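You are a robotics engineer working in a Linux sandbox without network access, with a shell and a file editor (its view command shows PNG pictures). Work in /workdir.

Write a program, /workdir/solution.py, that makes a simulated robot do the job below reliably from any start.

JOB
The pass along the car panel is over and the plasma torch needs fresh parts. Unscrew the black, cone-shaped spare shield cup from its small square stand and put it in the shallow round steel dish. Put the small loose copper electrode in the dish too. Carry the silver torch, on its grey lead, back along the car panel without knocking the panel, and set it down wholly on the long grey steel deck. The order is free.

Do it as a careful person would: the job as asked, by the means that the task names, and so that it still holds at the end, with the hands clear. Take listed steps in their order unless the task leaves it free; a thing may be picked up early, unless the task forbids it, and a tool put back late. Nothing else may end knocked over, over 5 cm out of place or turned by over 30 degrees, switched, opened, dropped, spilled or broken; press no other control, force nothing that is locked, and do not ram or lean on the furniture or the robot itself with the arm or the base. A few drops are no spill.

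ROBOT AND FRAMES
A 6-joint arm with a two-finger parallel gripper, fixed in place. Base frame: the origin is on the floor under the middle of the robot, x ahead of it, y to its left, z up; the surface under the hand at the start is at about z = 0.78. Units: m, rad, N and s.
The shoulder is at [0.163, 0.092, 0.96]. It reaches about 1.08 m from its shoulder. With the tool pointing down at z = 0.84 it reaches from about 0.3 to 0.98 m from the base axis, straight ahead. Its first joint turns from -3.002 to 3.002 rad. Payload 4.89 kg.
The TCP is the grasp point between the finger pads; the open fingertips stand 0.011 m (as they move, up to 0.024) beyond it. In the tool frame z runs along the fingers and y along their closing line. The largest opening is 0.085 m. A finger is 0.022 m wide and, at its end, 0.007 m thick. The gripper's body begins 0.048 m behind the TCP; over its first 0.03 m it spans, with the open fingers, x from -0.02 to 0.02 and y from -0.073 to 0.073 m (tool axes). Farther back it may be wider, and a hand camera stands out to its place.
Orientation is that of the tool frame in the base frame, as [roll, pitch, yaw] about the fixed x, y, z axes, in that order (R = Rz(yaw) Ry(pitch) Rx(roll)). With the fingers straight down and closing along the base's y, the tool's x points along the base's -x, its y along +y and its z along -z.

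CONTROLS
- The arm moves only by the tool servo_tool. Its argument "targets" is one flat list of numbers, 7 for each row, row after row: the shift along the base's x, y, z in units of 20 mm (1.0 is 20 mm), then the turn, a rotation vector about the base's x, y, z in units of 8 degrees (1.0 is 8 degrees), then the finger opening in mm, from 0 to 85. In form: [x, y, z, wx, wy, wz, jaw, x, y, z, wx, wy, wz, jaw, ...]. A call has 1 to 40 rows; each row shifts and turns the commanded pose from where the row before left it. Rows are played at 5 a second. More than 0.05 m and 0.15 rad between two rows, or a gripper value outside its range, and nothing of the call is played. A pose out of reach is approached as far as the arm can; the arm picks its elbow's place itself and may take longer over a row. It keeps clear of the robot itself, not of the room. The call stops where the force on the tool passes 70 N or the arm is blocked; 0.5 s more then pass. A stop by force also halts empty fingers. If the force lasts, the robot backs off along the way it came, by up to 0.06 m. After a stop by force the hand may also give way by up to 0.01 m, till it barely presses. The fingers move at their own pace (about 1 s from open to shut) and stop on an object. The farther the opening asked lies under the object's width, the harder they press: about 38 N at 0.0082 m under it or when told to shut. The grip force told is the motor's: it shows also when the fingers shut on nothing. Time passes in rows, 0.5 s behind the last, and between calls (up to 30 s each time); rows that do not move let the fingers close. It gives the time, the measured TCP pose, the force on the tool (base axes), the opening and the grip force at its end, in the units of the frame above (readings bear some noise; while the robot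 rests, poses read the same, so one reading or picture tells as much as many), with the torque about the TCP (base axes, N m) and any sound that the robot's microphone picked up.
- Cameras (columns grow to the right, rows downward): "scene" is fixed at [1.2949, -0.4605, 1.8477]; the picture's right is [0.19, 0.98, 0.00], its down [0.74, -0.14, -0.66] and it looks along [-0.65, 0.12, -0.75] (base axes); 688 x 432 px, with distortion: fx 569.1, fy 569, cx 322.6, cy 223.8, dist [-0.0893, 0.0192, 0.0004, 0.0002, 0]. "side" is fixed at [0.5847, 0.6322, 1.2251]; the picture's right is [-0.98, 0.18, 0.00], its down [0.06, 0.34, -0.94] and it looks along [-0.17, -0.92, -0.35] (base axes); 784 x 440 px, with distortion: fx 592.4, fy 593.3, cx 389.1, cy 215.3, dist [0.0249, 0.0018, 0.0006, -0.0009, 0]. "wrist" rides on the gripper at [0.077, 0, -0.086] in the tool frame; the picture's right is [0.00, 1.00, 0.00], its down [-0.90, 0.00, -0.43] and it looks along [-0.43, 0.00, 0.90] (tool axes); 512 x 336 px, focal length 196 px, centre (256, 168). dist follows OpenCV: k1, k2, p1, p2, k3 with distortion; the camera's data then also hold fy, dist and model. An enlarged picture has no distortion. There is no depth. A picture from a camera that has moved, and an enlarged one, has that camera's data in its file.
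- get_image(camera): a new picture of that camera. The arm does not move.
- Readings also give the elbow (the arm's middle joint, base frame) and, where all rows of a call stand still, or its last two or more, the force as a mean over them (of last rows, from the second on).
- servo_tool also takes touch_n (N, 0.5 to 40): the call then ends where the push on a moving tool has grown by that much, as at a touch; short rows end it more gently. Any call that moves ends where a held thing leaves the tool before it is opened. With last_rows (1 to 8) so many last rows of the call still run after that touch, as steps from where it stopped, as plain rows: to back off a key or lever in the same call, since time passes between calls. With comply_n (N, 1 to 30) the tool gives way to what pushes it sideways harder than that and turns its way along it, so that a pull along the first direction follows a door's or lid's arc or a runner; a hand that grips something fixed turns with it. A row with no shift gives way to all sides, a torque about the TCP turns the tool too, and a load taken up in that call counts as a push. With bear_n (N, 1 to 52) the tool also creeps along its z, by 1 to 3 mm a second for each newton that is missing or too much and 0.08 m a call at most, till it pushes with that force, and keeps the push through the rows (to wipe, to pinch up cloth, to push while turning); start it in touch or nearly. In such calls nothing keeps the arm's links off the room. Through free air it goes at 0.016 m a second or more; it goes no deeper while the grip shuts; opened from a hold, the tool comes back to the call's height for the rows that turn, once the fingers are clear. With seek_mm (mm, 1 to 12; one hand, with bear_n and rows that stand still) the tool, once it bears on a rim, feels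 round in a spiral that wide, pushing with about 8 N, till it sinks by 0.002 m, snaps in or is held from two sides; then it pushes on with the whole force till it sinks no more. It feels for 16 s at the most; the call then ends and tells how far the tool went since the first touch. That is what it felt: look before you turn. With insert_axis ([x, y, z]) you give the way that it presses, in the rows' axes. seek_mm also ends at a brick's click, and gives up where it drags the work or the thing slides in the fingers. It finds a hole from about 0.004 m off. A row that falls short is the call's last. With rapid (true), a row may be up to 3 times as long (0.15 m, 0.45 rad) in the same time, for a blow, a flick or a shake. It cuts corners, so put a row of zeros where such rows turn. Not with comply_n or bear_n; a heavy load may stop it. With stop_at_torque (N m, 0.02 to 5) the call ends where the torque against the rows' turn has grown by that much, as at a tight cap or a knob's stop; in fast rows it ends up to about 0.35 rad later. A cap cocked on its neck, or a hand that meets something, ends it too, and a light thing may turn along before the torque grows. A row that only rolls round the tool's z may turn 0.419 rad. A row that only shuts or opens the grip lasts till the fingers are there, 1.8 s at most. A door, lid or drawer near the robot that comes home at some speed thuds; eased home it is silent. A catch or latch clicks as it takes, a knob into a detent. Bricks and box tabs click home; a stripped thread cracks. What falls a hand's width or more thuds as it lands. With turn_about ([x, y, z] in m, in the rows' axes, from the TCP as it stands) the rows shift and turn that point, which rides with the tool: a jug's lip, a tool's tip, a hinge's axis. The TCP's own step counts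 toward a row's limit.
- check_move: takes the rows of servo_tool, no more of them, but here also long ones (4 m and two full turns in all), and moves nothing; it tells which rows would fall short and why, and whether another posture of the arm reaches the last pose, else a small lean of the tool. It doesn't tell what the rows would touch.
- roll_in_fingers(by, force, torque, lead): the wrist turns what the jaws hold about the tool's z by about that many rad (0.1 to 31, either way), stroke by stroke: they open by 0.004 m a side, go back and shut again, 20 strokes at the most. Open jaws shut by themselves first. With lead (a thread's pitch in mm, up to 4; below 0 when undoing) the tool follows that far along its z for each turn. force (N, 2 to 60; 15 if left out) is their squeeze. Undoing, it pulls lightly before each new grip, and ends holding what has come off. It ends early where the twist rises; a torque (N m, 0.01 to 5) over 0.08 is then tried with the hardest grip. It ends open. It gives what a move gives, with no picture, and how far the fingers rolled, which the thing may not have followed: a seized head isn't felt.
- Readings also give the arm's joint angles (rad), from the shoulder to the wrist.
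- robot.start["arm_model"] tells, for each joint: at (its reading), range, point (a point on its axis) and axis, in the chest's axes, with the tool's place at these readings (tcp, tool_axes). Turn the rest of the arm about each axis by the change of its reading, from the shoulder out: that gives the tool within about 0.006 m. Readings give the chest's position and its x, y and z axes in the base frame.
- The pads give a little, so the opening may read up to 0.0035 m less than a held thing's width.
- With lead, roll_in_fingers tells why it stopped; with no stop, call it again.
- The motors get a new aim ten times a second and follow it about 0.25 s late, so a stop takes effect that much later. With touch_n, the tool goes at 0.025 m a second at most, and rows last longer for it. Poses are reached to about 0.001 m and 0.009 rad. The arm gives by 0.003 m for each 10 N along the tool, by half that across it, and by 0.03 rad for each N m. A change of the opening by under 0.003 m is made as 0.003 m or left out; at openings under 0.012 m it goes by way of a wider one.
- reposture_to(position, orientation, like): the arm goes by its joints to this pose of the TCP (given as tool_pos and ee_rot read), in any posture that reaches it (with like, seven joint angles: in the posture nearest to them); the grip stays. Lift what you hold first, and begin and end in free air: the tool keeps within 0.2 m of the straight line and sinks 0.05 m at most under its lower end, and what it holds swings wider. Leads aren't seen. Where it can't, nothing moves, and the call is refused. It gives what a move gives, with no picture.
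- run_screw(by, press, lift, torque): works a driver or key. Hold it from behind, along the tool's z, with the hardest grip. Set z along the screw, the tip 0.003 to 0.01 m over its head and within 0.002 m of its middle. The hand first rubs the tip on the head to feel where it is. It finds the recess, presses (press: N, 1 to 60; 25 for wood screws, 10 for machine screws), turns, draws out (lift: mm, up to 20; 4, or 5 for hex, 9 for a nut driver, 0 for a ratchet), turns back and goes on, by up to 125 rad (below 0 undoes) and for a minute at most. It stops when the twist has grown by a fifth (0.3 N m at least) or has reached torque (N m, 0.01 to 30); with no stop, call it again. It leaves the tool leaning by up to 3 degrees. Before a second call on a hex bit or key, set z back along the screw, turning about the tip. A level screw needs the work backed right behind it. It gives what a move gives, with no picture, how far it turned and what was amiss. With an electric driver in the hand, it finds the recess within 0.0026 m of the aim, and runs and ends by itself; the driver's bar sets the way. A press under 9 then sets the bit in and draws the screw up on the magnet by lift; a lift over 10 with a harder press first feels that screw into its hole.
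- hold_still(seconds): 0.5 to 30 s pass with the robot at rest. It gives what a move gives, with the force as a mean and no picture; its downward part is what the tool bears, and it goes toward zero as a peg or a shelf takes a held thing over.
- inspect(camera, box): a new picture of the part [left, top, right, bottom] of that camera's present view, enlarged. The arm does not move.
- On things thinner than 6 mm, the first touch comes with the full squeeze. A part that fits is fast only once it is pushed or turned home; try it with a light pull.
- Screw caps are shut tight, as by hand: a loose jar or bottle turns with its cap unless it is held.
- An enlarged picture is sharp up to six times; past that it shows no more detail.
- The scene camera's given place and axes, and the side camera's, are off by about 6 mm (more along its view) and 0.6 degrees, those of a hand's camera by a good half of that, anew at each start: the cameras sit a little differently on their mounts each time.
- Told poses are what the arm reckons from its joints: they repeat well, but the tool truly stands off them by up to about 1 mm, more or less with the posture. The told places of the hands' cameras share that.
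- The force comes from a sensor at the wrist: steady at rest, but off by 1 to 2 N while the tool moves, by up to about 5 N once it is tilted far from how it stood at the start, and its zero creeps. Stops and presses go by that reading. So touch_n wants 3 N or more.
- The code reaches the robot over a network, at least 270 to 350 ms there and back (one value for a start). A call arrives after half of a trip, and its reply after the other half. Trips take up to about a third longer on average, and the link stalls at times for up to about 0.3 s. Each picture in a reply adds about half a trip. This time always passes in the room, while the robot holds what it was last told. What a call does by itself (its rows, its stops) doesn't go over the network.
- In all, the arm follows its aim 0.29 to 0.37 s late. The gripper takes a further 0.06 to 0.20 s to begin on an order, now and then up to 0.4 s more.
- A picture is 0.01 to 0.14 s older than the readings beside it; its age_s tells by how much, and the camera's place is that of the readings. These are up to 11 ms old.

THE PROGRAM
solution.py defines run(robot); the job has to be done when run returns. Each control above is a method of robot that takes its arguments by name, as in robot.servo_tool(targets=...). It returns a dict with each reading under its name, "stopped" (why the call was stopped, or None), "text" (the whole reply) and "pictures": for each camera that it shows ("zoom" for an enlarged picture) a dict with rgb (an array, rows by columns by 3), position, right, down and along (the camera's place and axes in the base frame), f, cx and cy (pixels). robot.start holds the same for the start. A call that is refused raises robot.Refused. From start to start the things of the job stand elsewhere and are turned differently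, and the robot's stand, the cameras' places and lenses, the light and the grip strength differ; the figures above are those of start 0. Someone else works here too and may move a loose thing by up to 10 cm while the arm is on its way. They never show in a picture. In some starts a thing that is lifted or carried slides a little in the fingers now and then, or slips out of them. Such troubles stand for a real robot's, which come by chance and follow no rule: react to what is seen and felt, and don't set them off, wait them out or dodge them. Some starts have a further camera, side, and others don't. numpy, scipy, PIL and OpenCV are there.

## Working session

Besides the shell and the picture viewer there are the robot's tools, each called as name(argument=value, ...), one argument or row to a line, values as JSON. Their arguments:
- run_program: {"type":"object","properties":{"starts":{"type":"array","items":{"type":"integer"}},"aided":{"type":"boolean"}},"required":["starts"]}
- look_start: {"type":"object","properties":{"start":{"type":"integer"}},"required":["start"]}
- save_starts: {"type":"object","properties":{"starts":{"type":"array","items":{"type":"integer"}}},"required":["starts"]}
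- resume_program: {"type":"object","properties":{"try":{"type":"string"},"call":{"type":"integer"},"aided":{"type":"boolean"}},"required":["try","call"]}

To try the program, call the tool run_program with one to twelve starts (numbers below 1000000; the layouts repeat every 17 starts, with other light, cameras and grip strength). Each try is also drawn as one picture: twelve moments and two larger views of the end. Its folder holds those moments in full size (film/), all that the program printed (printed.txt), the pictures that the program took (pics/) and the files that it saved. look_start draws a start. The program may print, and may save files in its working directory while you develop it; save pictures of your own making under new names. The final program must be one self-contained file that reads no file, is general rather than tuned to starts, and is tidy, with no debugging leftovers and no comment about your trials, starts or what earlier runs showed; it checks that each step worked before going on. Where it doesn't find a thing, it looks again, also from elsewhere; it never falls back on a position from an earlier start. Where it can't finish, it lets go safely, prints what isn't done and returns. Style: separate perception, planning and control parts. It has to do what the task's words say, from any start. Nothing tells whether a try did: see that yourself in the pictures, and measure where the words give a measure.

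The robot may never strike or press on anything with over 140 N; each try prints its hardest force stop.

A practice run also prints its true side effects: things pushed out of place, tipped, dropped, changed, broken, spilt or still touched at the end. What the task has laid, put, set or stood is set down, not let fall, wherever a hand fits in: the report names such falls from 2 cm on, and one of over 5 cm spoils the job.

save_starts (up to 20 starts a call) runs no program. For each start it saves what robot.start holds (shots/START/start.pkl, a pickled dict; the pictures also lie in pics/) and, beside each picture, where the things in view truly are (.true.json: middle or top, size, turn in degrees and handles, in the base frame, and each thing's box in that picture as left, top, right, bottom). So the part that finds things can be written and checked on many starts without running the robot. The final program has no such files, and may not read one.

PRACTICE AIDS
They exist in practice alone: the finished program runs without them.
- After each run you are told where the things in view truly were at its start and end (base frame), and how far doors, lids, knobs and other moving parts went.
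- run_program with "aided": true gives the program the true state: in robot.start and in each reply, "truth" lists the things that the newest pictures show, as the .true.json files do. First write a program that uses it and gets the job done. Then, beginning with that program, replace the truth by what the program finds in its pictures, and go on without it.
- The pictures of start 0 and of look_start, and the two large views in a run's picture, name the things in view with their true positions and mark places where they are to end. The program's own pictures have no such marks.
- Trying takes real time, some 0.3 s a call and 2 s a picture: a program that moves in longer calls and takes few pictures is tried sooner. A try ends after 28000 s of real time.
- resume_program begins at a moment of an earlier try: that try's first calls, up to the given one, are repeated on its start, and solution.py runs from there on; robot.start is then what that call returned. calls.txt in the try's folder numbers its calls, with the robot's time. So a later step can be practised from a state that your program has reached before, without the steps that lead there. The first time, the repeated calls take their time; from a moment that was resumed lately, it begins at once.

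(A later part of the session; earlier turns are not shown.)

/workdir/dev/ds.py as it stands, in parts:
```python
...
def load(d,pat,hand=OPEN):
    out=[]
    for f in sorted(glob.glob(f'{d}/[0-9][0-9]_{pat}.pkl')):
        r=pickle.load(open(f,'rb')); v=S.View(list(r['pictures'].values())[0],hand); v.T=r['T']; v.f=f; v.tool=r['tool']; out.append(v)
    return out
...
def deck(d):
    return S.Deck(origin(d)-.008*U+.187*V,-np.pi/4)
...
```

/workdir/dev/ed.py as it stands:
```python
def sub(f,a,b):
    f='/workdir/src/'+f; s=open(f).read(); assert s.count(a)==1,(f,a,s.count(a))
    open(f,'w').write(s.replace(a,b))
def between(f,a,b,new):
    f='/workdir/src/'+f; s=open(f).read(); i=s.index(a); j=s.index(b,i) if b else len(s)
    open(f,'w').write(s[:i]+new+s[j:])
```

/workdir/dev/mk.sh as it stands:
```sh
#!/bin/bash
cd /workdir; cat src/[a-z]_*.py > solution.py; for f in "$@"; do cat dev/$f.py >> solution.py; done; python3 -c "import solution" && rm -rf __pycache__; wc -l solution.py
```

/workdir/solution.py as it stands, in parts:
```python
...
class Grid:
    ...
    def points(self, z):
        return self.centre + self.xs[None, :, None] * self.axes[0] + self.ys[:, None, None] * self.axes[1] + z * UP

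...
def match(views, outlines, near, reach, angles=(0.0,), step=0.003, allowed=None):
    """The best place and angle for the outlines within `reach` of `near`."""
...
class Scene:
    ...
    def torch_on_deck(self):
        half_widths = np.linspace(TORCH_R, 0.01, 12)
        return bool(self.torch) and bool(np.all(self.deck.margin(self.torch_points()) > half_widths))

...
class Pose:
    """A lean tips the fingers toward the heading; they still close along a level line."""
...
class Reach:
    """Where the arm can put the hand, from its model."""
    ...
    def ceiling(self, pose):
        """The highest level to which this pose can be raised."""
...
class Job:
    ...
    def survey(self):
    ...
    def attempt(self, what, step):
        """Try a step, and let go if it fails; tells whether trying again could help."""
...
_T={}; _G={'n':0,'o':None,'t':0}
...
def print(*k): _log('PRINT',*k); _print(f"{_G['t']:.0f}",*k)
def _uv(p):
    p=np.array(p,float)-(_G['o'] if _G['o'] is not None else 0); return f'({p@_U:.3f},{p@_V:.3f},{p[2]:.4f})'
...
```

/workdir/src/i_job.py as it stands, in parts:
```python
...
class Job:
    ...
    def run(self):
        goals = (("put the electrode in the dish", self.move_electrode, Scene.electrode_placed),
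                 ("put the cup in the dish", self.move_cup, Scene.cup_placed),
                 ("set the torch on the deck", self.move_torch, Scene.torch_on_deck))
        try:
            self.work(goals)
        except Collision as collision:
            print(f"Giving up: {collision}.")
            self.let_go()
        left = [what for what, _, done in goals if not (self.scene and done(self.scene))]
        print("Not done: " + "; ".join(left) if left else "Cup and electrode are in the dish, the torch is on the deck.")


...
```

run_program(
  starts=[63,64,65,66,67,73,74,75,76,77,90,107],
  aided=true,
)

```text
start 63: the program ran to its end; ended at 318 s after 132 calls; force stops 0; side effects: none; picture: runs/026_start63/film.png
truly, at the start (base frame, m): left cup stand middle [0.646, -0.179, 0.797], turned 135.0 degrees; spare shield cup middle [0.646, -0.179, 0.84], turned 135.0 degrees; steel parts dish middle [0.653, -0.016, 0.801], turned 135.0 degrees; spare electrode middle [0.782, -0.03, 0.785], turned 95.0 degrees; plasma torch middle [0.298, -0.636, 0.871], turned 133.0 degrees; steel deck top [1.138, -0.502, 0.78], turned 135.0 degrees; tape measure middle [0.592, 0.058, 0.813], turned -145.0 degrees
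truly, at the end (base frame, m): left cup stand middle [0.646, -0.179, 0.797], turned 135.0 degrees; spare shield cup middle [0.661, -0.002, 0.831], turned -51.0 degrees; steel parts dish middle [0.653, -0.016, 0.801], turned 135.0 degrees; spare electrode middle [0.618, -0.03, 0.799], turned 109.0 degrees; plasma torch middle [0.83, -0.22, 0.872], turned 123.0 degrees; steel deck top [1.138, -0.502, 0.78], turned 135.0 degrees; tape measure middle [0.592, 0.058, 0.813], turned -145.0 degrees; shield cup middle [0.926, -0.16, 0.81], turned 123.0 degrees
truly, parts that move: near right strap turns from 0 (shut) to 50 (open) degrees: -0 at the start, -0 to -0 on the way, -0 at the end
318 Cup and electrode are in the dish, the torch is on the deck.

start 64: the program ran to its end; ended at 348 s after 151 calls; force stops 0; side effects: none; picture: runs/026_start64/film.png
truly, at the start (base frame, m): left cup stand middle [0.58, -0.184, 0.797], turned 135.0 degrees; spare shield cup middle [0.58, -0.184, 0.84], turned 135.0 degrees; steel parts dish middle [0.641, -0.02, 0.801], turned 51.0 degrees; spare electrode middle [0.82, -0.109, 0.785], turned 119.0 degrees; plasma torch middle [0.227, -0.636, 0.871], turned 133.0 degrees; tape measure middle [0.527, 0.053, 0.813], turned -145.0 degrees
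truly, at the end (base frame, m): left cup stand middle [0.58, -0.183, 0.797], turned 136.0 degrees; spare shield cup middle [0.622, -0.01, 0.831], turned 141.0 degrees; steel parts dish middle [0.641, -0.02, 0.801], turned 51.0 degrees; spare electrode middle [0.679, 0.002, 0.799], turned 119.0 degrees; plasma torch middle [0.762, -0.217, 0.872], turned 123.0 degrees; steel deck top [1.068, -0.502, 0.78], turned 135.0 degrees; tape measure middle [0.527, 0.053, 0.813], turned -145.0 degrees; shield cup middle [0.858, -0.158, 0.81], turned 123.0 degrees
truly, parts that move: near right strap turns from 0 (shut) to 50 (open) degrees: -0 at the start, -0 to -0 on the way, -0 at the end
158 While trying to put the cup in the dish: the hand stopped in row 5: the held thing left the tool; the commanded pose is now the measured one.
348 Cup and electrode are in the dish, the torch is on the deck.

start 65: the program ran to its end; ended at 303 s after 135 calls; force stops 0; side effects: none; picture: runs/026_start65/film.png
truly, at the start (base frame, m): left cup stand middle [0.71, 0.003, 0.797], turned 135.0 degrees; spare shield cup middle [0.71, 0.003, 0.84], turned 135.0 degrees; steel parts dish middle [0.757, 0.149, 0.801], turned -138.0 degrees; spare electrode middle [0.935, 0.025, 0.785], turned -12.0 degrees; plasma torch middle [0.298, -0.565, 0.871], turned 133.0 degrees; steel deck top [1.138, -0.431, 0.78], turned 135.0 degrees; shield cup middle [0.379, -0.488, 0.809], turned 133.0 degrees; near right strap nut middle [0.598, -0.394, 0.812], turned 135.0 degrees
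truly, at the end (base frame, m): left cup stand middle [0.71, 0.004, 0.797], turned 136.0 degrees; spare shield cup middle [0.744, 0.141, 0.831], turned 86.0 degrees; steel parts dish middle [0.757, 0.149, 0.801], turned -138.0 degrees; spare electrode middle [0.764, 0.188, 0.799], turned -11.0 degrees; plasma torch middle [0.825, -0.147, 0.872], turned 124.0 degrees; steel deck top [1.138, -0.431, 0.78], turned 135.0 degrees; tape measure middle [0.657, 0.24, 0.813], turned -145.0 degrees; shield cup middle [0.92, -0.087, 0.81], turned 124.0 degrees
truly, parts that move: near right strap turns from 0 (shut) to 50 (open) degrees: -0 at the start, -0 to -0 on the way, -0 at the end
303 Cup and electrode are in the dish, the torch is on the deck.

start 66: the program ran to its end; ended at 327 s after 138 calls; force stops 0; side effects: none; picture: runs/026_start66/film.png
truly, at the start (base frame, m): left cup stand middle [0.689, -0.152, 0.797], turned 135.0 degrees; spare shield cup middle [0.689, -0.152, 0.84], turned 135.0 degrees; steel parts dish middle [0.697, 0.011, 0.801], turned 135.0 degrees; spare electrode middle [0.842, -0.028, 0.785], turned -104.0 degrees; plasma torch middle [0.333, -0.6, 0.871], turned 133.0 degrees; steel deck top [1.174, -0.467, 0.78], turned 135.0 degrees; shield cup middle [0.415, -0.523, 0.809], turned 133.0 degrees
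truly, at the end (base frame, m): left cup stand middle [0.69, -0.152, 0.797], turned 135.0 degrees; spare shield cup middle [0.676, 0.008, 0.831], turned 69.0 degrees; steel parts dish middle [0.697, 0.011, 0.801], turned 135.0 degrees; spare electrode middle [0.73, 0.015, 0.799], turned -81.0 degrees; plasma torch middle [0.872, -0.184, 0.872], turned 122.0 degrees; steel deck top [1.174, -0.467, 0.78], turned 135.0 degrees; tape measure middle [0.636, 0.085, 0.813], turned -145.0 degrees; shield cup middle [0.969, -0.127, 0.81], turned 122.0 degrees
truly, parts that move: near right strap turns from 0 (shut) to 50 (open) degrees: -0 at the start, -0 to -0 on the way, -0 at the end
326 Cup and electrode are in the dish, the torch is on the deck.

start 67: the program ran to its end; ended at 304 s after 133 calls; force stops 0; side effects: none; picture: runs/026_start67/film.png
truly, at the start (base frame, m): left cup stand middle [0.648, -0.129, 0.797], turned 135.0 degrees; spare shield cup middle [0.648, -0.129, 0.84], turned 135.0 degrees; steel parts dish middle [0.73, 0.071, 0.801], turned -124.0 degrees; spare electrode middle [0.608, 0.02, 0.785], turned 82.0 degrees; plasma torch middle [0.298, -0.636, 0.871], turned 133.0 degrees; steel deck top [1.138, -0.502, 0.78], turned 135.0 degrees; tape measure middle [0.595, 0.108, 0.813], turned -145.0 degrees
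truly, at the end (base frame, m): left cup stand middle [0.648, -0.129, 0.797], turned 136.0 degrees; spare shield cup middle [0.75, 0.07, 0.831], turned -126.0 degrees; steel parts dish middle [0.73, 0.071, 0.801], turned -124.0 degrees; spare electrode middle [0.704, 0.094, 0.799], turned 53.0 degrees; plasma torch middle [0.832, -0.215, 0.872], turned 123.0 degrees; steel deck top [1.138, -0.502, 0.78], turned 135.0 degrees; tape measure middle [0.595, 0.108, 0.813], turned -145.0 degrees; shield cup middle [0.927, -0.155, 0.81], turned 123.0 degrees
truly, parts that move: near right strap turns from 0 (shut) to 50 (open) degrees: -0 at the start, -0 to -0 on the way, -0 at the end
304 Cup and electrode are in the dish, the torch is on the deck.

start 73: the program ran to its end; ended at 312 s after 136 calls; force stops 0; side effects: none; picture: runs/026_start73/film.png
truly, at the start (base frame, m): left cup stand middle [0.671, -0.204, 0.797], turned 135.0 degrees; spare shield cup middle [0.671, -0.204, 0.84], turned 135.0 degrees; steel parts dish middle [0.678, -0.042, 0.801], turned 135.0 degrees; spare electrode middle [0.918, -0.239, 0.785], turned 179.0 degrees; plasma torch middle [0.298, -0.636, 0.871], turned 133.0 degrees; tape measure middle [0.618, 0.033, 0.813], turned -145.0 degrees
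truly, at the end (base frame, m): left cup stand middle [0.671, -0.205, 0.797], turned 136.0 degrees; spare shield cup middle [0.671, -0.022, 0.831], turned -5.0 degrees; steel parts dish middle [0.678, -0.042, 0.801], turned 135.0 degrees; spare electrode middle [0.678, -0.077, 0.799], turned 179.0 degrees; plasma torch middle [0.831, -0.221, 0.872], turned 122.0 degrees; steel deck top [1.138, -0.502, 0.78], turned 135.0 degrees; tape measure middle [0.618, 0.033, 0.813], turned -145.0 degrees; shield cup middle [0.928, -0.162, 0.81], turned 122.0 degrees
truly, parts that move: near right strap turns from 0 (shut) to 50 (open) degrees: -0 at the start, -0 to -0 on the way, -0 at the end
312 Cup and electrode are in the dish, the torch is on the deck.

start 74: the program ran to its end; ended at 315 s after 141 calls; force stops 0; side effects: none; picture: runs/026_start74/film.png
truly, at the start (base frame, m): left cup stand middle [0.646, -0.132, 0.797], turned 135.0 degrees; spare shield cup middle [0.646, -0.132, 0.84], turned 135.0 degrees; steel parts dish middle [0.75, -0.026, 0.801], turned -51.0 degrees; spare electrode middle [0.706, 0.174, 0.785], turned 0.0 degrees; plasma torch middle [0.298, -0.636, 0.871], turned 133.0 degrees; steel deck top [1.138, -0.502, 0.78], turned 135.0 degrees; tape measure middle [0.592, 0.105, 0.813], turned -145.0 degrees
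truly, at the end (base frame, m): left cup stand middle [0.646, -0.132, 0.797], turned 136.0 degrees; spare shield cup middle [0.768, -0.033, 0.831], turned -141.0 degrees; steel parts dish middle [0.75, -0.026, 0.801], turned -51.0 degrees; spare electrode middle [0.737, 0.008, 0.799], turned 25.0 degrees; plasma torch middle [0.833, -0.223, 0.872], turned 123.0 degrees; steel deck top [1.138, -0.502, 0.78], turned 135.0 degrees; shield cup middle [0.929, -0.164, 0.81], turned 123.0 degrees; tape measure middle [0.592, 0.105, 0.813], turned -145.0 degrees
truly, parts that move: near right strap turns from 0 (shut) to 50 (open) degrees: -0 at the start, -0 to -0 on the way, -0 at the end
314 Cup and electrode are in the dish, the torch is on the deck.

start 75: the program ran to its end; ended at 309 s after 135 calls; force stops 0; side effects: none; picture: runs/026_start75/film.png
truly, at the start (base frame, m): left cup stand middle [0.528, -0.18, 0.797], turned 135.0 degrees; spare shield cup middle [0.528, -0.18, 0.84], turned 135.0 degrees; steel parts dish middle [0.702, 0.053, 0.801], turned 33.0 degrees; spare electrode middle [0.608, -0.149, 0.785], turned 49.0 degrees; plasma torch middle [0.227, -0.636, 0.871], turned 133.0 degrees; steel deck top [1.068, -0.502, 0.78], turned 135.0 degrees; near right strap nut middle [0.527, -0.465, 0.812], turned 135.0 degrees; near right strap middle [0.554, -0.466, 0.805], turned to -0.0 degrees (shut 0.0, open 50.0); shield cup middle [0.309, -0.558, 0.809], turned 133.0 degrees
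truly, at the end (base frame, m): left cup stand middle [0.527, -0.179, 0.797], turned 135.0 degrees; spare shield cup middle [0.696, 0.076, 0.831], turned -4.0 degrees; steel parts dish middle [0.702, 0.053, 0.801], turned 33.0 degrees; spare electrode middle [0.738, 0.034, 0.799], turned 60.0 degrees; plasma torch middle [0.77, -0.22, 0.872], turned 122.0 degrees; steel deck top [1.068, -0.502, 0.78], turned 135.0 degrees; shield cup middle [0.866, -0.162, 0.81], turned 122.0 degrees; tape measure middle [0.474, 0.057, 0.813], turned -145.0 degrees
truly, parts that move: near right strap turns from 0 (shut) to 50 (open) degrees: -0 at the start, -0 to -0 on the way, -0 at the end
309 Cup and electrode are in the dish, the torch is on the deck.

start 76: the program ran to its end; ended at 319 s after 132 calls; force stops 0; side effects: none; picture: runs/026_start76/film.png
truly, at the start (base frame, m): left cup stand middle [0.617, -0.221, 0.797], turned 135.0 degrees; spare shield cup middle [0.617, -0.221, 0.84], turned 135.0 degrees; steel parts dish middle [0.624, -0.058, 0.801], turned 135.0 degrees; spare electrode middle [0.808, -0.137, 0.785], turned 95.0 degrees; plasma torch middle [0.227, -0.636, 0.871], turned 133.0 degrees; tape measure middle [0.563, 0.016, 0.813], turned -145.0 degrees
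truly, at the end (base frame, m): left cup stand middle [0.617, -0.22, 0.797], turned 136.0 degrees; spare shield cup middle [0.606, -0.064, 0.831], turned 86.0 degrees; steel parts dish middle [0.624, -0.058, 0.801], turned 135.0 degrees; spare electrode middle [0.657, -0.055, 0.799], turned 96.0 degrees; plasma torch middle [0.758, -0.227, 0.872], turned 120.0 degrees; steel deck top [1.068, -0.502, 0.78], turned 135.0 degrees; tape measure middle [0.563, 0.016, 0.813], turned -145.0 degrees; shield cup middle [0.857, -0.174, 0.81], turned 120.0 degrees
truly, parts that move: near right strap turns from 0 (shut) to 50 (open) degrees: -0 at the start, -0 to -0 on the way, -0 at the end
318 Cup and electrode are in the dish, the torch is on the deck.

start 77: the program ran to its end; ended at 304 s after 139 calls; force stops 0; side effects: none; picture: runs/026_start77/film.png
truly, at the start (base frame, m): left cup stand middle [0.681, -0.144, 0.797], turned 135.0 degrees; spare shield cup middle [0.681, -0.144, 0.84], turned 135.0 degrees; steel parts dish middle [0.688, 0.019, 0.801], turned 135.0 degrees; spare electrode middle [0.879, 0.029, 0.785], turned -160.0 degrees; plasma torch middle [0.298, -0.565, 0.871], turned 133.0 degrees; steel deck top [1.138, -0.431, 0.78], turned 135.0 degrees; shield cup middle [0.379, -0.488, 0.809], turned 133.0 degrees; near right strap nut middle [0.598, -0.394, 0.812], turned 135.0 degrees; near right strap middle [0.625, -0.395, 0.805], turned to -0.0 degrees (shut 0.0, open 50.0)
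truly, at the end (base frame, m): left cup stand middle [0.681, -0.144, 0.797], turned 136.0 degrees; spare shield cup middle [0.68, 0.042, 0.831], turned -7.0 degrees; steel parts dish middle [0.688, 0.019, 0.801], turned 135.0 degrees; spare electrode middle [0.698, -0.014, 0.799], turned -160.0 degrees; plasma torch middle [0.83, -0.154, 0.872], turned 120.0 degrees; steel deck top [1.138, -0.431, 0.78], turned 135.0 degrees; tape measure middle [0.628, 0.094, 0.813], turned -145.0 degrees; shield cup middle [0.929, -0.099, 0.81], turned 120.0 degrees
truly, parts that move: near right strap turns from 0 (shut) to 50 (open) degrees: -0 at the start, -0 to -0 on the way, -0 at the end
304 Cup and electrode are in the dish, the torch is on the deck.

start 90: the program ran to its end; ended at 303 s after 139 calls; force stops 0; side effects: none; picture: runs/026_start90/film.png
truly, at the start (base frame, m): left cup stand middle [0.671, -0.204, 0.797], turned 135.0 degrees; spare shield cup middle [0.671, -0.204, 0.84], turned 135.0 degrees; steel parts dish middle [0.678, -0.042, 0.801], turned 135.0 degrees; spare electrode middle [0.918, -0.239, 0.785], turned 179.0 degrees; plasma torch middle [0.298, -0.636, 0.871], turned 133.0 degrees; steel deck top [1.138, -0.502, 0.78], turned 135.0 degrees; tape measure middle [0.618, 0.033, 0.813], turned -145.0 degrees; near right strap nut middle [0.598, -0.465, 0.812], turned 135.0 degrees; near right strap middle [0.625, -0.466, 0.805], turned to -0.0 degrees (shut 0.0, open 50.0)
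truly, at the end (base frame, m): left cup stand middle [0.671, -0.204, 0.797], turned 135.0 degrees; spare shield cup middle [0.675, -0.024, 0.831], turned -5.0 degrees; steel parts dish middle [0.678, -0.042, 0.801], turned 135.0 degrees; spare electrode middle [0.668, -0.088, 0.799], turned 92.0 degrees; plasma torch middle [0.829, -0.221, 0.872], turned 123.0 degrees; steel deck top [1.138, -0.502, 0.78], turned 135.0 degrees; tape measure middle [0.618, 0.033, 0.813], turned -145.0 degrees; shield cup middle [0.925, -0.162, 0.81], turned 123.0 degrees
truly, parts that move: near right strap turns from 0 (shut) to 50 (open) degrees: -0 at the start, -0 to -0 on the way, -0 at the end
78 While trying to put the electrode in the dish: the electrode has slipped out of the fingers.
303 Cup and electrode are in the dish, the torch is on the deck.

start 107: the program ran to its end; ended at 304 s after 136 calls; force stops 0; side effects: none; picture: runs/026_start107/film.png
truly, at the start (base frame, m): left cup stand middle [0.671, -0.204, 0.797], turned 135.0 degrees; spare shield cup middle [0.671, -0.204, 0.84], turned 135.0 degrees; steel parts dish middle [0.678, -0.042, 0.801], turned 135.0 degrees; spare electrode middle [0.918, -0.239, 0.785], turned 179.0 degrees; plasma torch middle [0.298, -0.636, 0.871], turned 133.0 degrees; tape measure middle [0.618, 0.033, 0.813], turned -145.0 degrees
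truly, at the end (base frame, m): left cup stand middle [0.671, -0.204, 0.797], turned 135.0 degrees; spare shield cup middle [0.668, -0.021, 0.831], turned 10.0 degrees; steel parts dish middle [0.678, -0.042, 0.801], turned 135.0 degrees; spare electrode middle [0.672, -0.082, 0.799], turned 178.0 degrees; plasma torch middle [0.839, -0.221, 0.872], turned 122.0 degrees; steel deck top [1.138, -0.502, 0.78], turned 135.0 degrees; tape measure middle [0.618, 0.033, 0.813], turned -145.0 degrees; shield cup middle [0.935, -0.162, 0.81], turned 122.0 degrees
truly, parts that move: near right strap turns from 0 (shut) to 50 (open) degrees: -0 at the start, -0 to -0 on the way, -0 at the end
304 Cup and electrode are in the dish, the torch is on the deck.
```

```bash
cd /workdir/dev; cat > /tmp/t.py <<'EOF'
import sys,pickle,numpy as np,glob
sys.path.insert(0,'/workdir')
import solution as S
st=pickle.load(open(sorted(glob.glob('/workdir/shots/*/start.pkl'))[0],'rb'))
R=S.Reach(st); U=np.array([1,-1,0])/2**.5; V=np.array([1,1,0])/2**.5
for t in ((0.227,-0.636),(0.262,-0.671),(0.298,-0.636),(0.298,-0.565),(0.333,-0.6)):
    o=np.array([*t,0])+[0.1057,0.6007,0]
    print(t,[ (l,round(R.ceiling(S.Pose(o+l*U+0.16*V+[0,0,1.0],0.75)),3)) for l in (0.43,0.47,0.5,0.53,0.55)])
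EOF
python3 /tmp/t.py; rm -rf ../__pycache__; rm -f log.txt
cat > lane.py <<'EOF'


def _lane(robot):
    job=Job(robot); arm=job.arm; job.survey(); sc=job.scene
    job.attempt('el',job.move_electrode)
    k=int(abs(robot.start['pictures']['wrist']['rgb'].sum()))%3
    u=(0.36,0.38,0.40)[k]; ob=sc.obstacles
    sc.obstacles=lambda *w: np.vstack([ob(*w),[[*(_G['o']+u*_U+0.28*_V)[:2],0.076,0.82]]])
    for _ in range(3):
        if sc.torch_on_deck() or not job.attempt('torch',job.move_torch): break
    t=_T['plasma torch']; print('RESULT',u,_uv(job.route.points[-1]),sc.torch_on_deck(),_uv(t['centre']),t['yaw'],t['tilt'])
_run=_lane
EOF
cd ..; dev/mk.sh harness lane
```

```text
(0.227, -0.636) [(0.43, np.float64(1.25)), (0.47, np.float64(1.204)), (0.5, np.float64(1.165)), (0.53, np.float64(1.12)), (0.55, np.float64(1.085))]
(0.262, -0.671) [(0.43, np.float64(1.192)), (0.47, np.float64(1.136)), (0.5, np.float64(1.086)), (0.53, np.float64(1.025)), (0.55, np.float64(0.974))]
(0.298, -0.636) [(0.43, np.float64(1.158)), (0.47, np.float64(1.096)), (0.5, np.float64(1.039)), (0.53, np.float64(0.967)), (0.55, np.float64(0.9))]
(0.298, -0.565) [(0.43, np.float64(1.184)), (0.47, np.float64(1.131)), (0.5, np.float64(1.083)), (0.53, np.float64(1.026)), (0.55, np.float64(0.979))]
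(0.333, -0.6) [(0.43, np.float64(1.117)), (0.47, np.float64(1.047)), (0.5, np.float64(0.98)), (0.53, np.float64(0.882)), (0.55, -inf)]
1667 solution.py
```

run_program(
  starts=[0,4,5,9,11,15],
  aided=true,
)

```text
start 0: the program ran to its end; ended at 219 s after 95 calls; force stops 0; side effects: none; picture: runs/027_start0/film.png
truly, at the start (base frame, m): left cup stand middle [0.624, -0.083, 0.797], turned 135.0 degrees; spare shield cup middle [0.624, -0.083, 0.84], turned 135.0 degrees; steel parts dish middle [0.481, 0.054, 0.801], turned -135.0 degrees; spare electrode middle [0.789, -0.247, 0.785], turned -92.0 degrees; plasma torch middle [0.227, -0.636, 0.871], turned 133.0 degrees; steel deck top [1.068, -0.502, 0.78], turned 135.0 degrees; near right strap nut middle [0.527, -0.465, 0.812], turned 135.0 degrees; near right strap middle [0.554, -0.466, 0.805], turned to -0.0 degrees (shut 0.0, open 50.0); shield cup middle [0.309, -0.558, 0.809], turned 133.0 degrees
truly, at the end (base frame, m): left cup stand middle [0.624, -0.083, 0.797], turned 135.0 degrees; spare shield cup middle [0.624, -0.083, 0.84], turned 135.0 degrees; steel parts dish middle [0.481, 0.054, 0.801], turned -135.0 degrees; spare electrode middle [0.519, 0.046, 0.799], turned -106.0 degrees; plasma torch middle [0.803, -0.265, 0.873], turned 119.0 degrees; steel deck top [1.068, -0.502, 0.78], turned 135.0 degrees; shield cup middle [0.897, -0.212, 0.804], turned 119.0 degrees; near right strap middle [0.554, -0.466, 0.805], turned to -0.0 degrees (shut 0.0, open 50.0)
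truly, parts that move: near right strap turns from 0 (shut) to 50 (open) degrees: -0 at the start, -0 to -0 on the way, -0 at the end; near left strap turns from 0 (shut) to 50 (open) degrees: 0 at the start, 0 to 0 on the way, 0 at the end
218 RESULT 0.36 (0.498,0.165,0.0560) True (0.495,0.170,0.8730) 119.0 94

start 4: the program ran to its end; ended at 196 s after 86 calls; force stops 0; side effects: none; picture: runs/027_start4/film.png
truly, at the start (base frame, m): left cup stand middle [0.682, -0.095, 0.797], turned 135.0 degrees; spare shield cup middle [0.682, -0.095, 0.84], turned 135.0 degrees; steel parts dish middle [0.689, 0.067, 0.801], turned 135.0 degrees; spare electrode middle [0.763, -0.059, 0.785], turned 28.0 degrees; plasma torch middle [0.262, -0.671, 0.871], turned 133.0 degrees; steel deck top [1.103, -0.537, 0.78], turned 135.0 degrees; near right strap nut middle [0.562, -0.5, 0.812], turned 135.0 degrees; near right strap middle [0.589, -0.501, 0.805], turned to -0.0 degrees (shut 0.0, open 50.0); shield cup middle [0.344, -0.594, 0.809], turned 133.0 degrees
truly, at the end (base frame, m): left cup stand middle [0.682, -0.095, 0.797], turned 135.0 degrees; spare shield cup middle [0.682, -0.095, 0.84], turned 135.0 degrees; steel parts dish middle [0.689, 0.067, 0.801], turned 135.0 degrees; spare electrode middle [0.705, 0.04, 0.799], turned 28.0 degrees; plasma torch middle [0.839, -0.297, 0.873], turned 121.0 degrees; steel deck top [1.103, -0.537, 0.78], turned 135.0 degrees; shield cup middle [0.933, -0.242, 0.804], turned 121.0 degrees; near right strap middle [0.589, -0.501, 0.805], turned to -0.0 degrees (shut 0.0, open 50.0); near right strap nut middle [0.562, -0.5, 0.812], turned 135.0 degrees
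truly, parts that move: near right strap turns from 0 (shut) to 50 (open) degrees: -0 at the start, -0 to -0 on the way, -0 at the end; near left strap turns from 0 (shut) to 50 (open) degrees: 0 at the start, 0 to 0 on the way, 0 at the end
196 RESULT 0.36 (0.495,0.164,0.0560) True (0.494,0.173,0.8730) 121.0 93

start 5: the program ran to its end; ended at 196 s after 83 calls; force stops 0; side effects: none; picture: runs/027_start5/film.png
truly, at the start (base frame, m): left cup stand middle [0.671, -0.204, 0.797], turned 135.0 degrees; spare shield cup middle [0.671, -0.204, 0.84], turned 135.0 degrees; steel parts dish middle [0.678, -0.042, 0.801], turned 135.0 degrees; spare electrode middle [0.918, -0.239, 0.785], turned 179.0 degrees; plasma torch middle [0.298, -0.636, 0.871], turned 133.0 degrees; steel deck top [1.138, -0.502, 0.78], turned 135.0 degrees; tape measure middle [0.618, 0.033, 0.813], turned -145.0 degrees
truly, at the end (base frame, m): left cup stand middle [0.671, -0.204, 0.797], turned 135.0 degrees; spare shield cup middle [0.671, -0.204, 0.84], turned 135.0 degrees; steel parts dish middle [0.678, -0.042, 0.801], turned 135.0 degrees; spare electrode middle [0.812, -0.195, 0.785], turned -104.0 degrees; plasma torch middle [0.868, -0.264, 0.873], turned 121.0 degrees; steel deck top [1.138, -0.502, 0.78], turned 135.0 degrees; shield cup middle [0.96, -0.208, 0.804], turned 121.0 degrees; near right strap middle [0.625, -0.466, 0.805], turned to -0.0 degrees (shut 0.0, open 50.0); near right strap nut middle [0.598, -0.465, 0.812], turned 135.0 degrees
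truly, parts that move: near right strap turns from 0 (shut) to 50 (open) degrees: -0 at the start, -0 to -0 on the way, -0 at the end; near left strap turns from 0 (shut) to 50 (open) degrees: 0 at the start, 0 to 0 on the way, 0 at the end
73 While trying to el: the hand stopped in row 5: the held thing left the tool; the commanded pose is now the measured one.
196 RESULT 0.36 (0.493,0.159,0.0560) True (0.490,0.167,0.8730) 121.0 94

start 9: the program ran to its end; ended at 205 s after 88 calls; force stops 0; side effects: none; picture: runs/027_start9/film.png
truly, at the start (base frame, m): left cup stand middle [0.681, -0.144, 0.797], turned 135.0 degrees; spare shield cup middle [0.681, -0.144, 0.84], turned 135.0 degrees; steel parts dish middle [0.688, 0.019, 0.801], turned 135.0 degrees; spare electrode middle [0.879, 0.029, 0.785], turned -160.0 degrees; plasma torch middle [0.298, -0.565, 0.871], turned 133.0 degrees; steel deck top [1.138, -0.431, 0.78], turned 135.0 degrees; shield cup middle [0.379, -0.488, 0.809], turned 133.0 degrees
truly, at the end (base frame, m): left cup stand middle [0.681, -0.144, 0.797], turned 135.0 degrees; spare shield cup middle [0.681, -0.144, 0.84], turned 135.0 degrees; steel parts dish middle [0.688, 0.019, 0.801], turned 135.0 degrees; spare electrode middle [0.705, -0.019, 0.799], turned -160.0 degrees; plasma torch middle [0.882, -0.212, 0.873], turned 114.0 degrees; steel deck top [1.138, -0.431, 0.78], turned 135.0 degrees; shield cup middle [0.981, -0.168, 0.804], turned 114.0 degrees; near right strap middle [0.625, -0.395, 0.805], turned to -0.0 degrees (shut 0.0, open 50.0); near right strap nut middle [0.598, -0.394, 0.812], turned 135.0 degrees
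truly, parts that move: near right strap turns from 0 (shut) to 50 (open) degrees: -0 at the start, -0 to -0 on the way, -0 at the end; near left strap turns from 0 (shut) to 50 (open) degrees: 0 at the start, 0 to 0 on the way, 0 at the end
204 RESULT 0.38 (0.519,0.167,0.0560) True (0.513,0.163,0.8730) 114.0 93

start 11: the program ran to its end; ended at 219 s after 99 calls; force stops 0; side effects: none; picture: runs/027_start11/film.png
truly, at the start (base frame, m): left cup stand middle [0.747, -0.03, 0.797], turned 135.0 degrees; spare shield cup middle [0.747, -0.03, 0.84], turned 135.0 degrees; steel parts dish middle [0.754, 0.132, 0.801], turned 135.0 degrees; spare electrode middle [0.873, -0.203, 0.785], turned -98.0 degrees; plasma torch middle [0.333, -0.6, 0.871], turned 133.0 degrees; steel deck top [1.174, -0.467, 0.78], turned 135.0 degrees; tape measure middle [0.694, 0.207, 0.813], turned -145.0 degrees
truly, at the end (base frame, m): left cup stand middle [0.747, -0.03, 0.797], turned 135.0 degrees; spare shield cup middle [0.747, -0.03, 0.84], turned 135.0 degrees; steel parts dish middle [0.754, 0.132, 0.801], turned 135.0 degrees; spare electrode middle [0.785, 0.141, 0.799], turned -71.0 degrees; plasma torch middle [0.909, -0.224, 0.873], turned 115.0 degrees; steel deck top [1.174, -0.467, 0.78], turned 135.0 degrees; shield cup middle [1.007, -0.179, 0.803], turned 115.0 degrees; near right strap middle [0.66, -0.43, 0.805], turned to -0.0 degrees (shut 0.0, open 50.0); near right strap nut middle [0.633, -0.429, 0.812], turned 135.0 degrees
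truly, parts that move: near right strap turns from 0 (shut) to 50 (open) degrees: -0 at the start, -0 to -0 on the way, -0 at the end; near left strap turns from 0 (shut) to 50 (open) degrees: 0 at the start, 0 to 0 on the way, 0 at the end
218 RESULT 0.36 (0.499,0.160,0.0560) True (0.491,0.174,0.8730) 115.0 94

start 15: the program ran to its end; ended at 206 s after 95 calls; force stops 0; side effects: none; picture: runs/027_start15/film.png
truly, at the start (base frame, m): left cup stand middle [0.689, -0.152, 0.797], turned 135.0 degrees; spare shield cup middle [0.689, -0.152, 0.84], turned 135.0 degrees; steel parts dish middle [0.697, 0.011, 0.801], turned 135.0 degrees; spare electrode middle [0.842, -0.028, 0.785], turned -104.0 degrees; plasma torch middle [0.333, -0.6, 0.871], turned 133.0 degrees; tape measure middle [0.636, 0.085, 0.813], turned -145.0 degrees
truly, at the end (base frame, m): left cup stand middle [0.689, -0.152, 0.797], turned 135.0 degrees; spare shield cup middle [0.689, -0.152, 0.84], turned 135.0 degrees; steel parts dish middle [0.697, 0.011, 0.801], turned 135.0 degrees; spare electrode middle [0.725, -0.002, 0.799], turned -104.0 degrees; plasma torch middle [0.895, -0.265, 0.874], turned 118.0 degrees; steel deck top [1.174, -0.467, 0.78], turned 135.0 degrees; shield cup middle [0.99, -0.216, 0.803], turned 118.0 degrees; near right strap middle [0.66, -0.43, 0.805], turned to -0.0 degrees (shut 0.0, open 50.0); near right strap nut middle [0.633, -0.429, 0.812], turned 135.0 degrees
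truly, parts that move: near right strap turns from 0 (shut) to 50 (open) degrees: -0 at the start, -0 to -0 on the way, -0 at the end; near left strap turns from 0 (shut) to 50 (open) degrees: 0 at the start, 0 to 0 on the way, 0 at the end
179 While trying to torch: the hand fell short of its goal.
205 RESULT 0.38 (0.519,0.160,0.0560) True (0.511,0.135,0.8740) 118.0 95
```

```bash
cd /workdir; cat > /tmp/e7.py <<'EOF'
import sys; sys.path.insert(0,'/workdir/dev')
from ed import *
sub('i_job.py','''        print("Not done: " + "; ".join(left) if left else "Cup and electrode are in the dish, the torch is on the deck.")''','''        if left:
            print(f"Not done: {'; '.join(left)}.")
        else:
            print("Cup and electrode are in the dish, the torch is on the deck.")''')
EOF
python3 /tmp/e7.py; dev/mk.sh; python3 -m pyflakes solution.py 2>&1 | head -5; python3 -m pycodestyle --max-line-length=120 solution.py 2>&1 | head; python3 - <<'EOF'
import re,ast,collections
s=open('/workdir/solution.py').read(); t=ast.parse(s)
names=collections.Counter(re.findall(r'[A-Za-z_][A-Za-z_0-9]*',s))
defs=set()
for n in ast.walk(t):
    if isinstance(n,(ast.FunctionDef,ast.ClassDef)): defs.add(n.name)
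    if isinstance(n,ast.Name) and isinstance(n.ctx,ast.Store): defs.add(n.id)
    if isinstance(n,ast.Attribute) and isinstance(n.ctx,ast.Store): defs.add(n.attr)
    if isinstance(n,ast.alias): defs.add(n.asname or n.name)
print('once:',[d for d in defs if names[d]<2])
for f in ast.walk(t):
    if isinstance(f,ast.FunctionDef):
        st={n.id for n in ast.walk(f) if isinstance(n,ast.Name) and isinstance(n.ctx,ast.Store)}|{a.arg for a in f.args.args}
        ld={n.id for n in ast.walk(f) if isinstance(n,ast.Name) and isinstance(n.ctx,ast.Load)}
        u=st-ld-{'_','self','cls'}
        if u: print(f.name,u)
L=s.split('\n')
print([i+1 for i,l in enumerate(L) if len(l)>120 or l!=l.rstrip()])
print([i+1 for i in range(3,len(L)) if not any(L[i-3:i])])
print([i+1 for i,l in enumerate(L) if re.match(r'(def|class|@)',l) and not L[i-1].startswith(('@','#')) and (L[i-1] or L[i-2])])
EOF
grep -n "^# [A-Z]" solution.py; grep -n -i "open(\|truth\|pickle\|trial\|start [0-9]" solution.py
```

```text
1597 solution.py
python3.13: No module named pyflakes
python3.13: No module named pycodestyle
once: []
[]
[]
[]
12:# Shapes of the things and of the hand (m)
22:# The torch is measured from the middle of the grip block on its post, forward along its barrel.
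68:# Perception: pictures
189:# Perception: the deck
304:# Perception: things known by their level outlines (dish, stand, torch)
442:# Perception: the cup and the electrode
612:# Perception: what is known of the things
745:# Planning. The hand points down; its heading is the way from the fingers to the camera.
970:# Control: the arm
1100:# Control: the job
```

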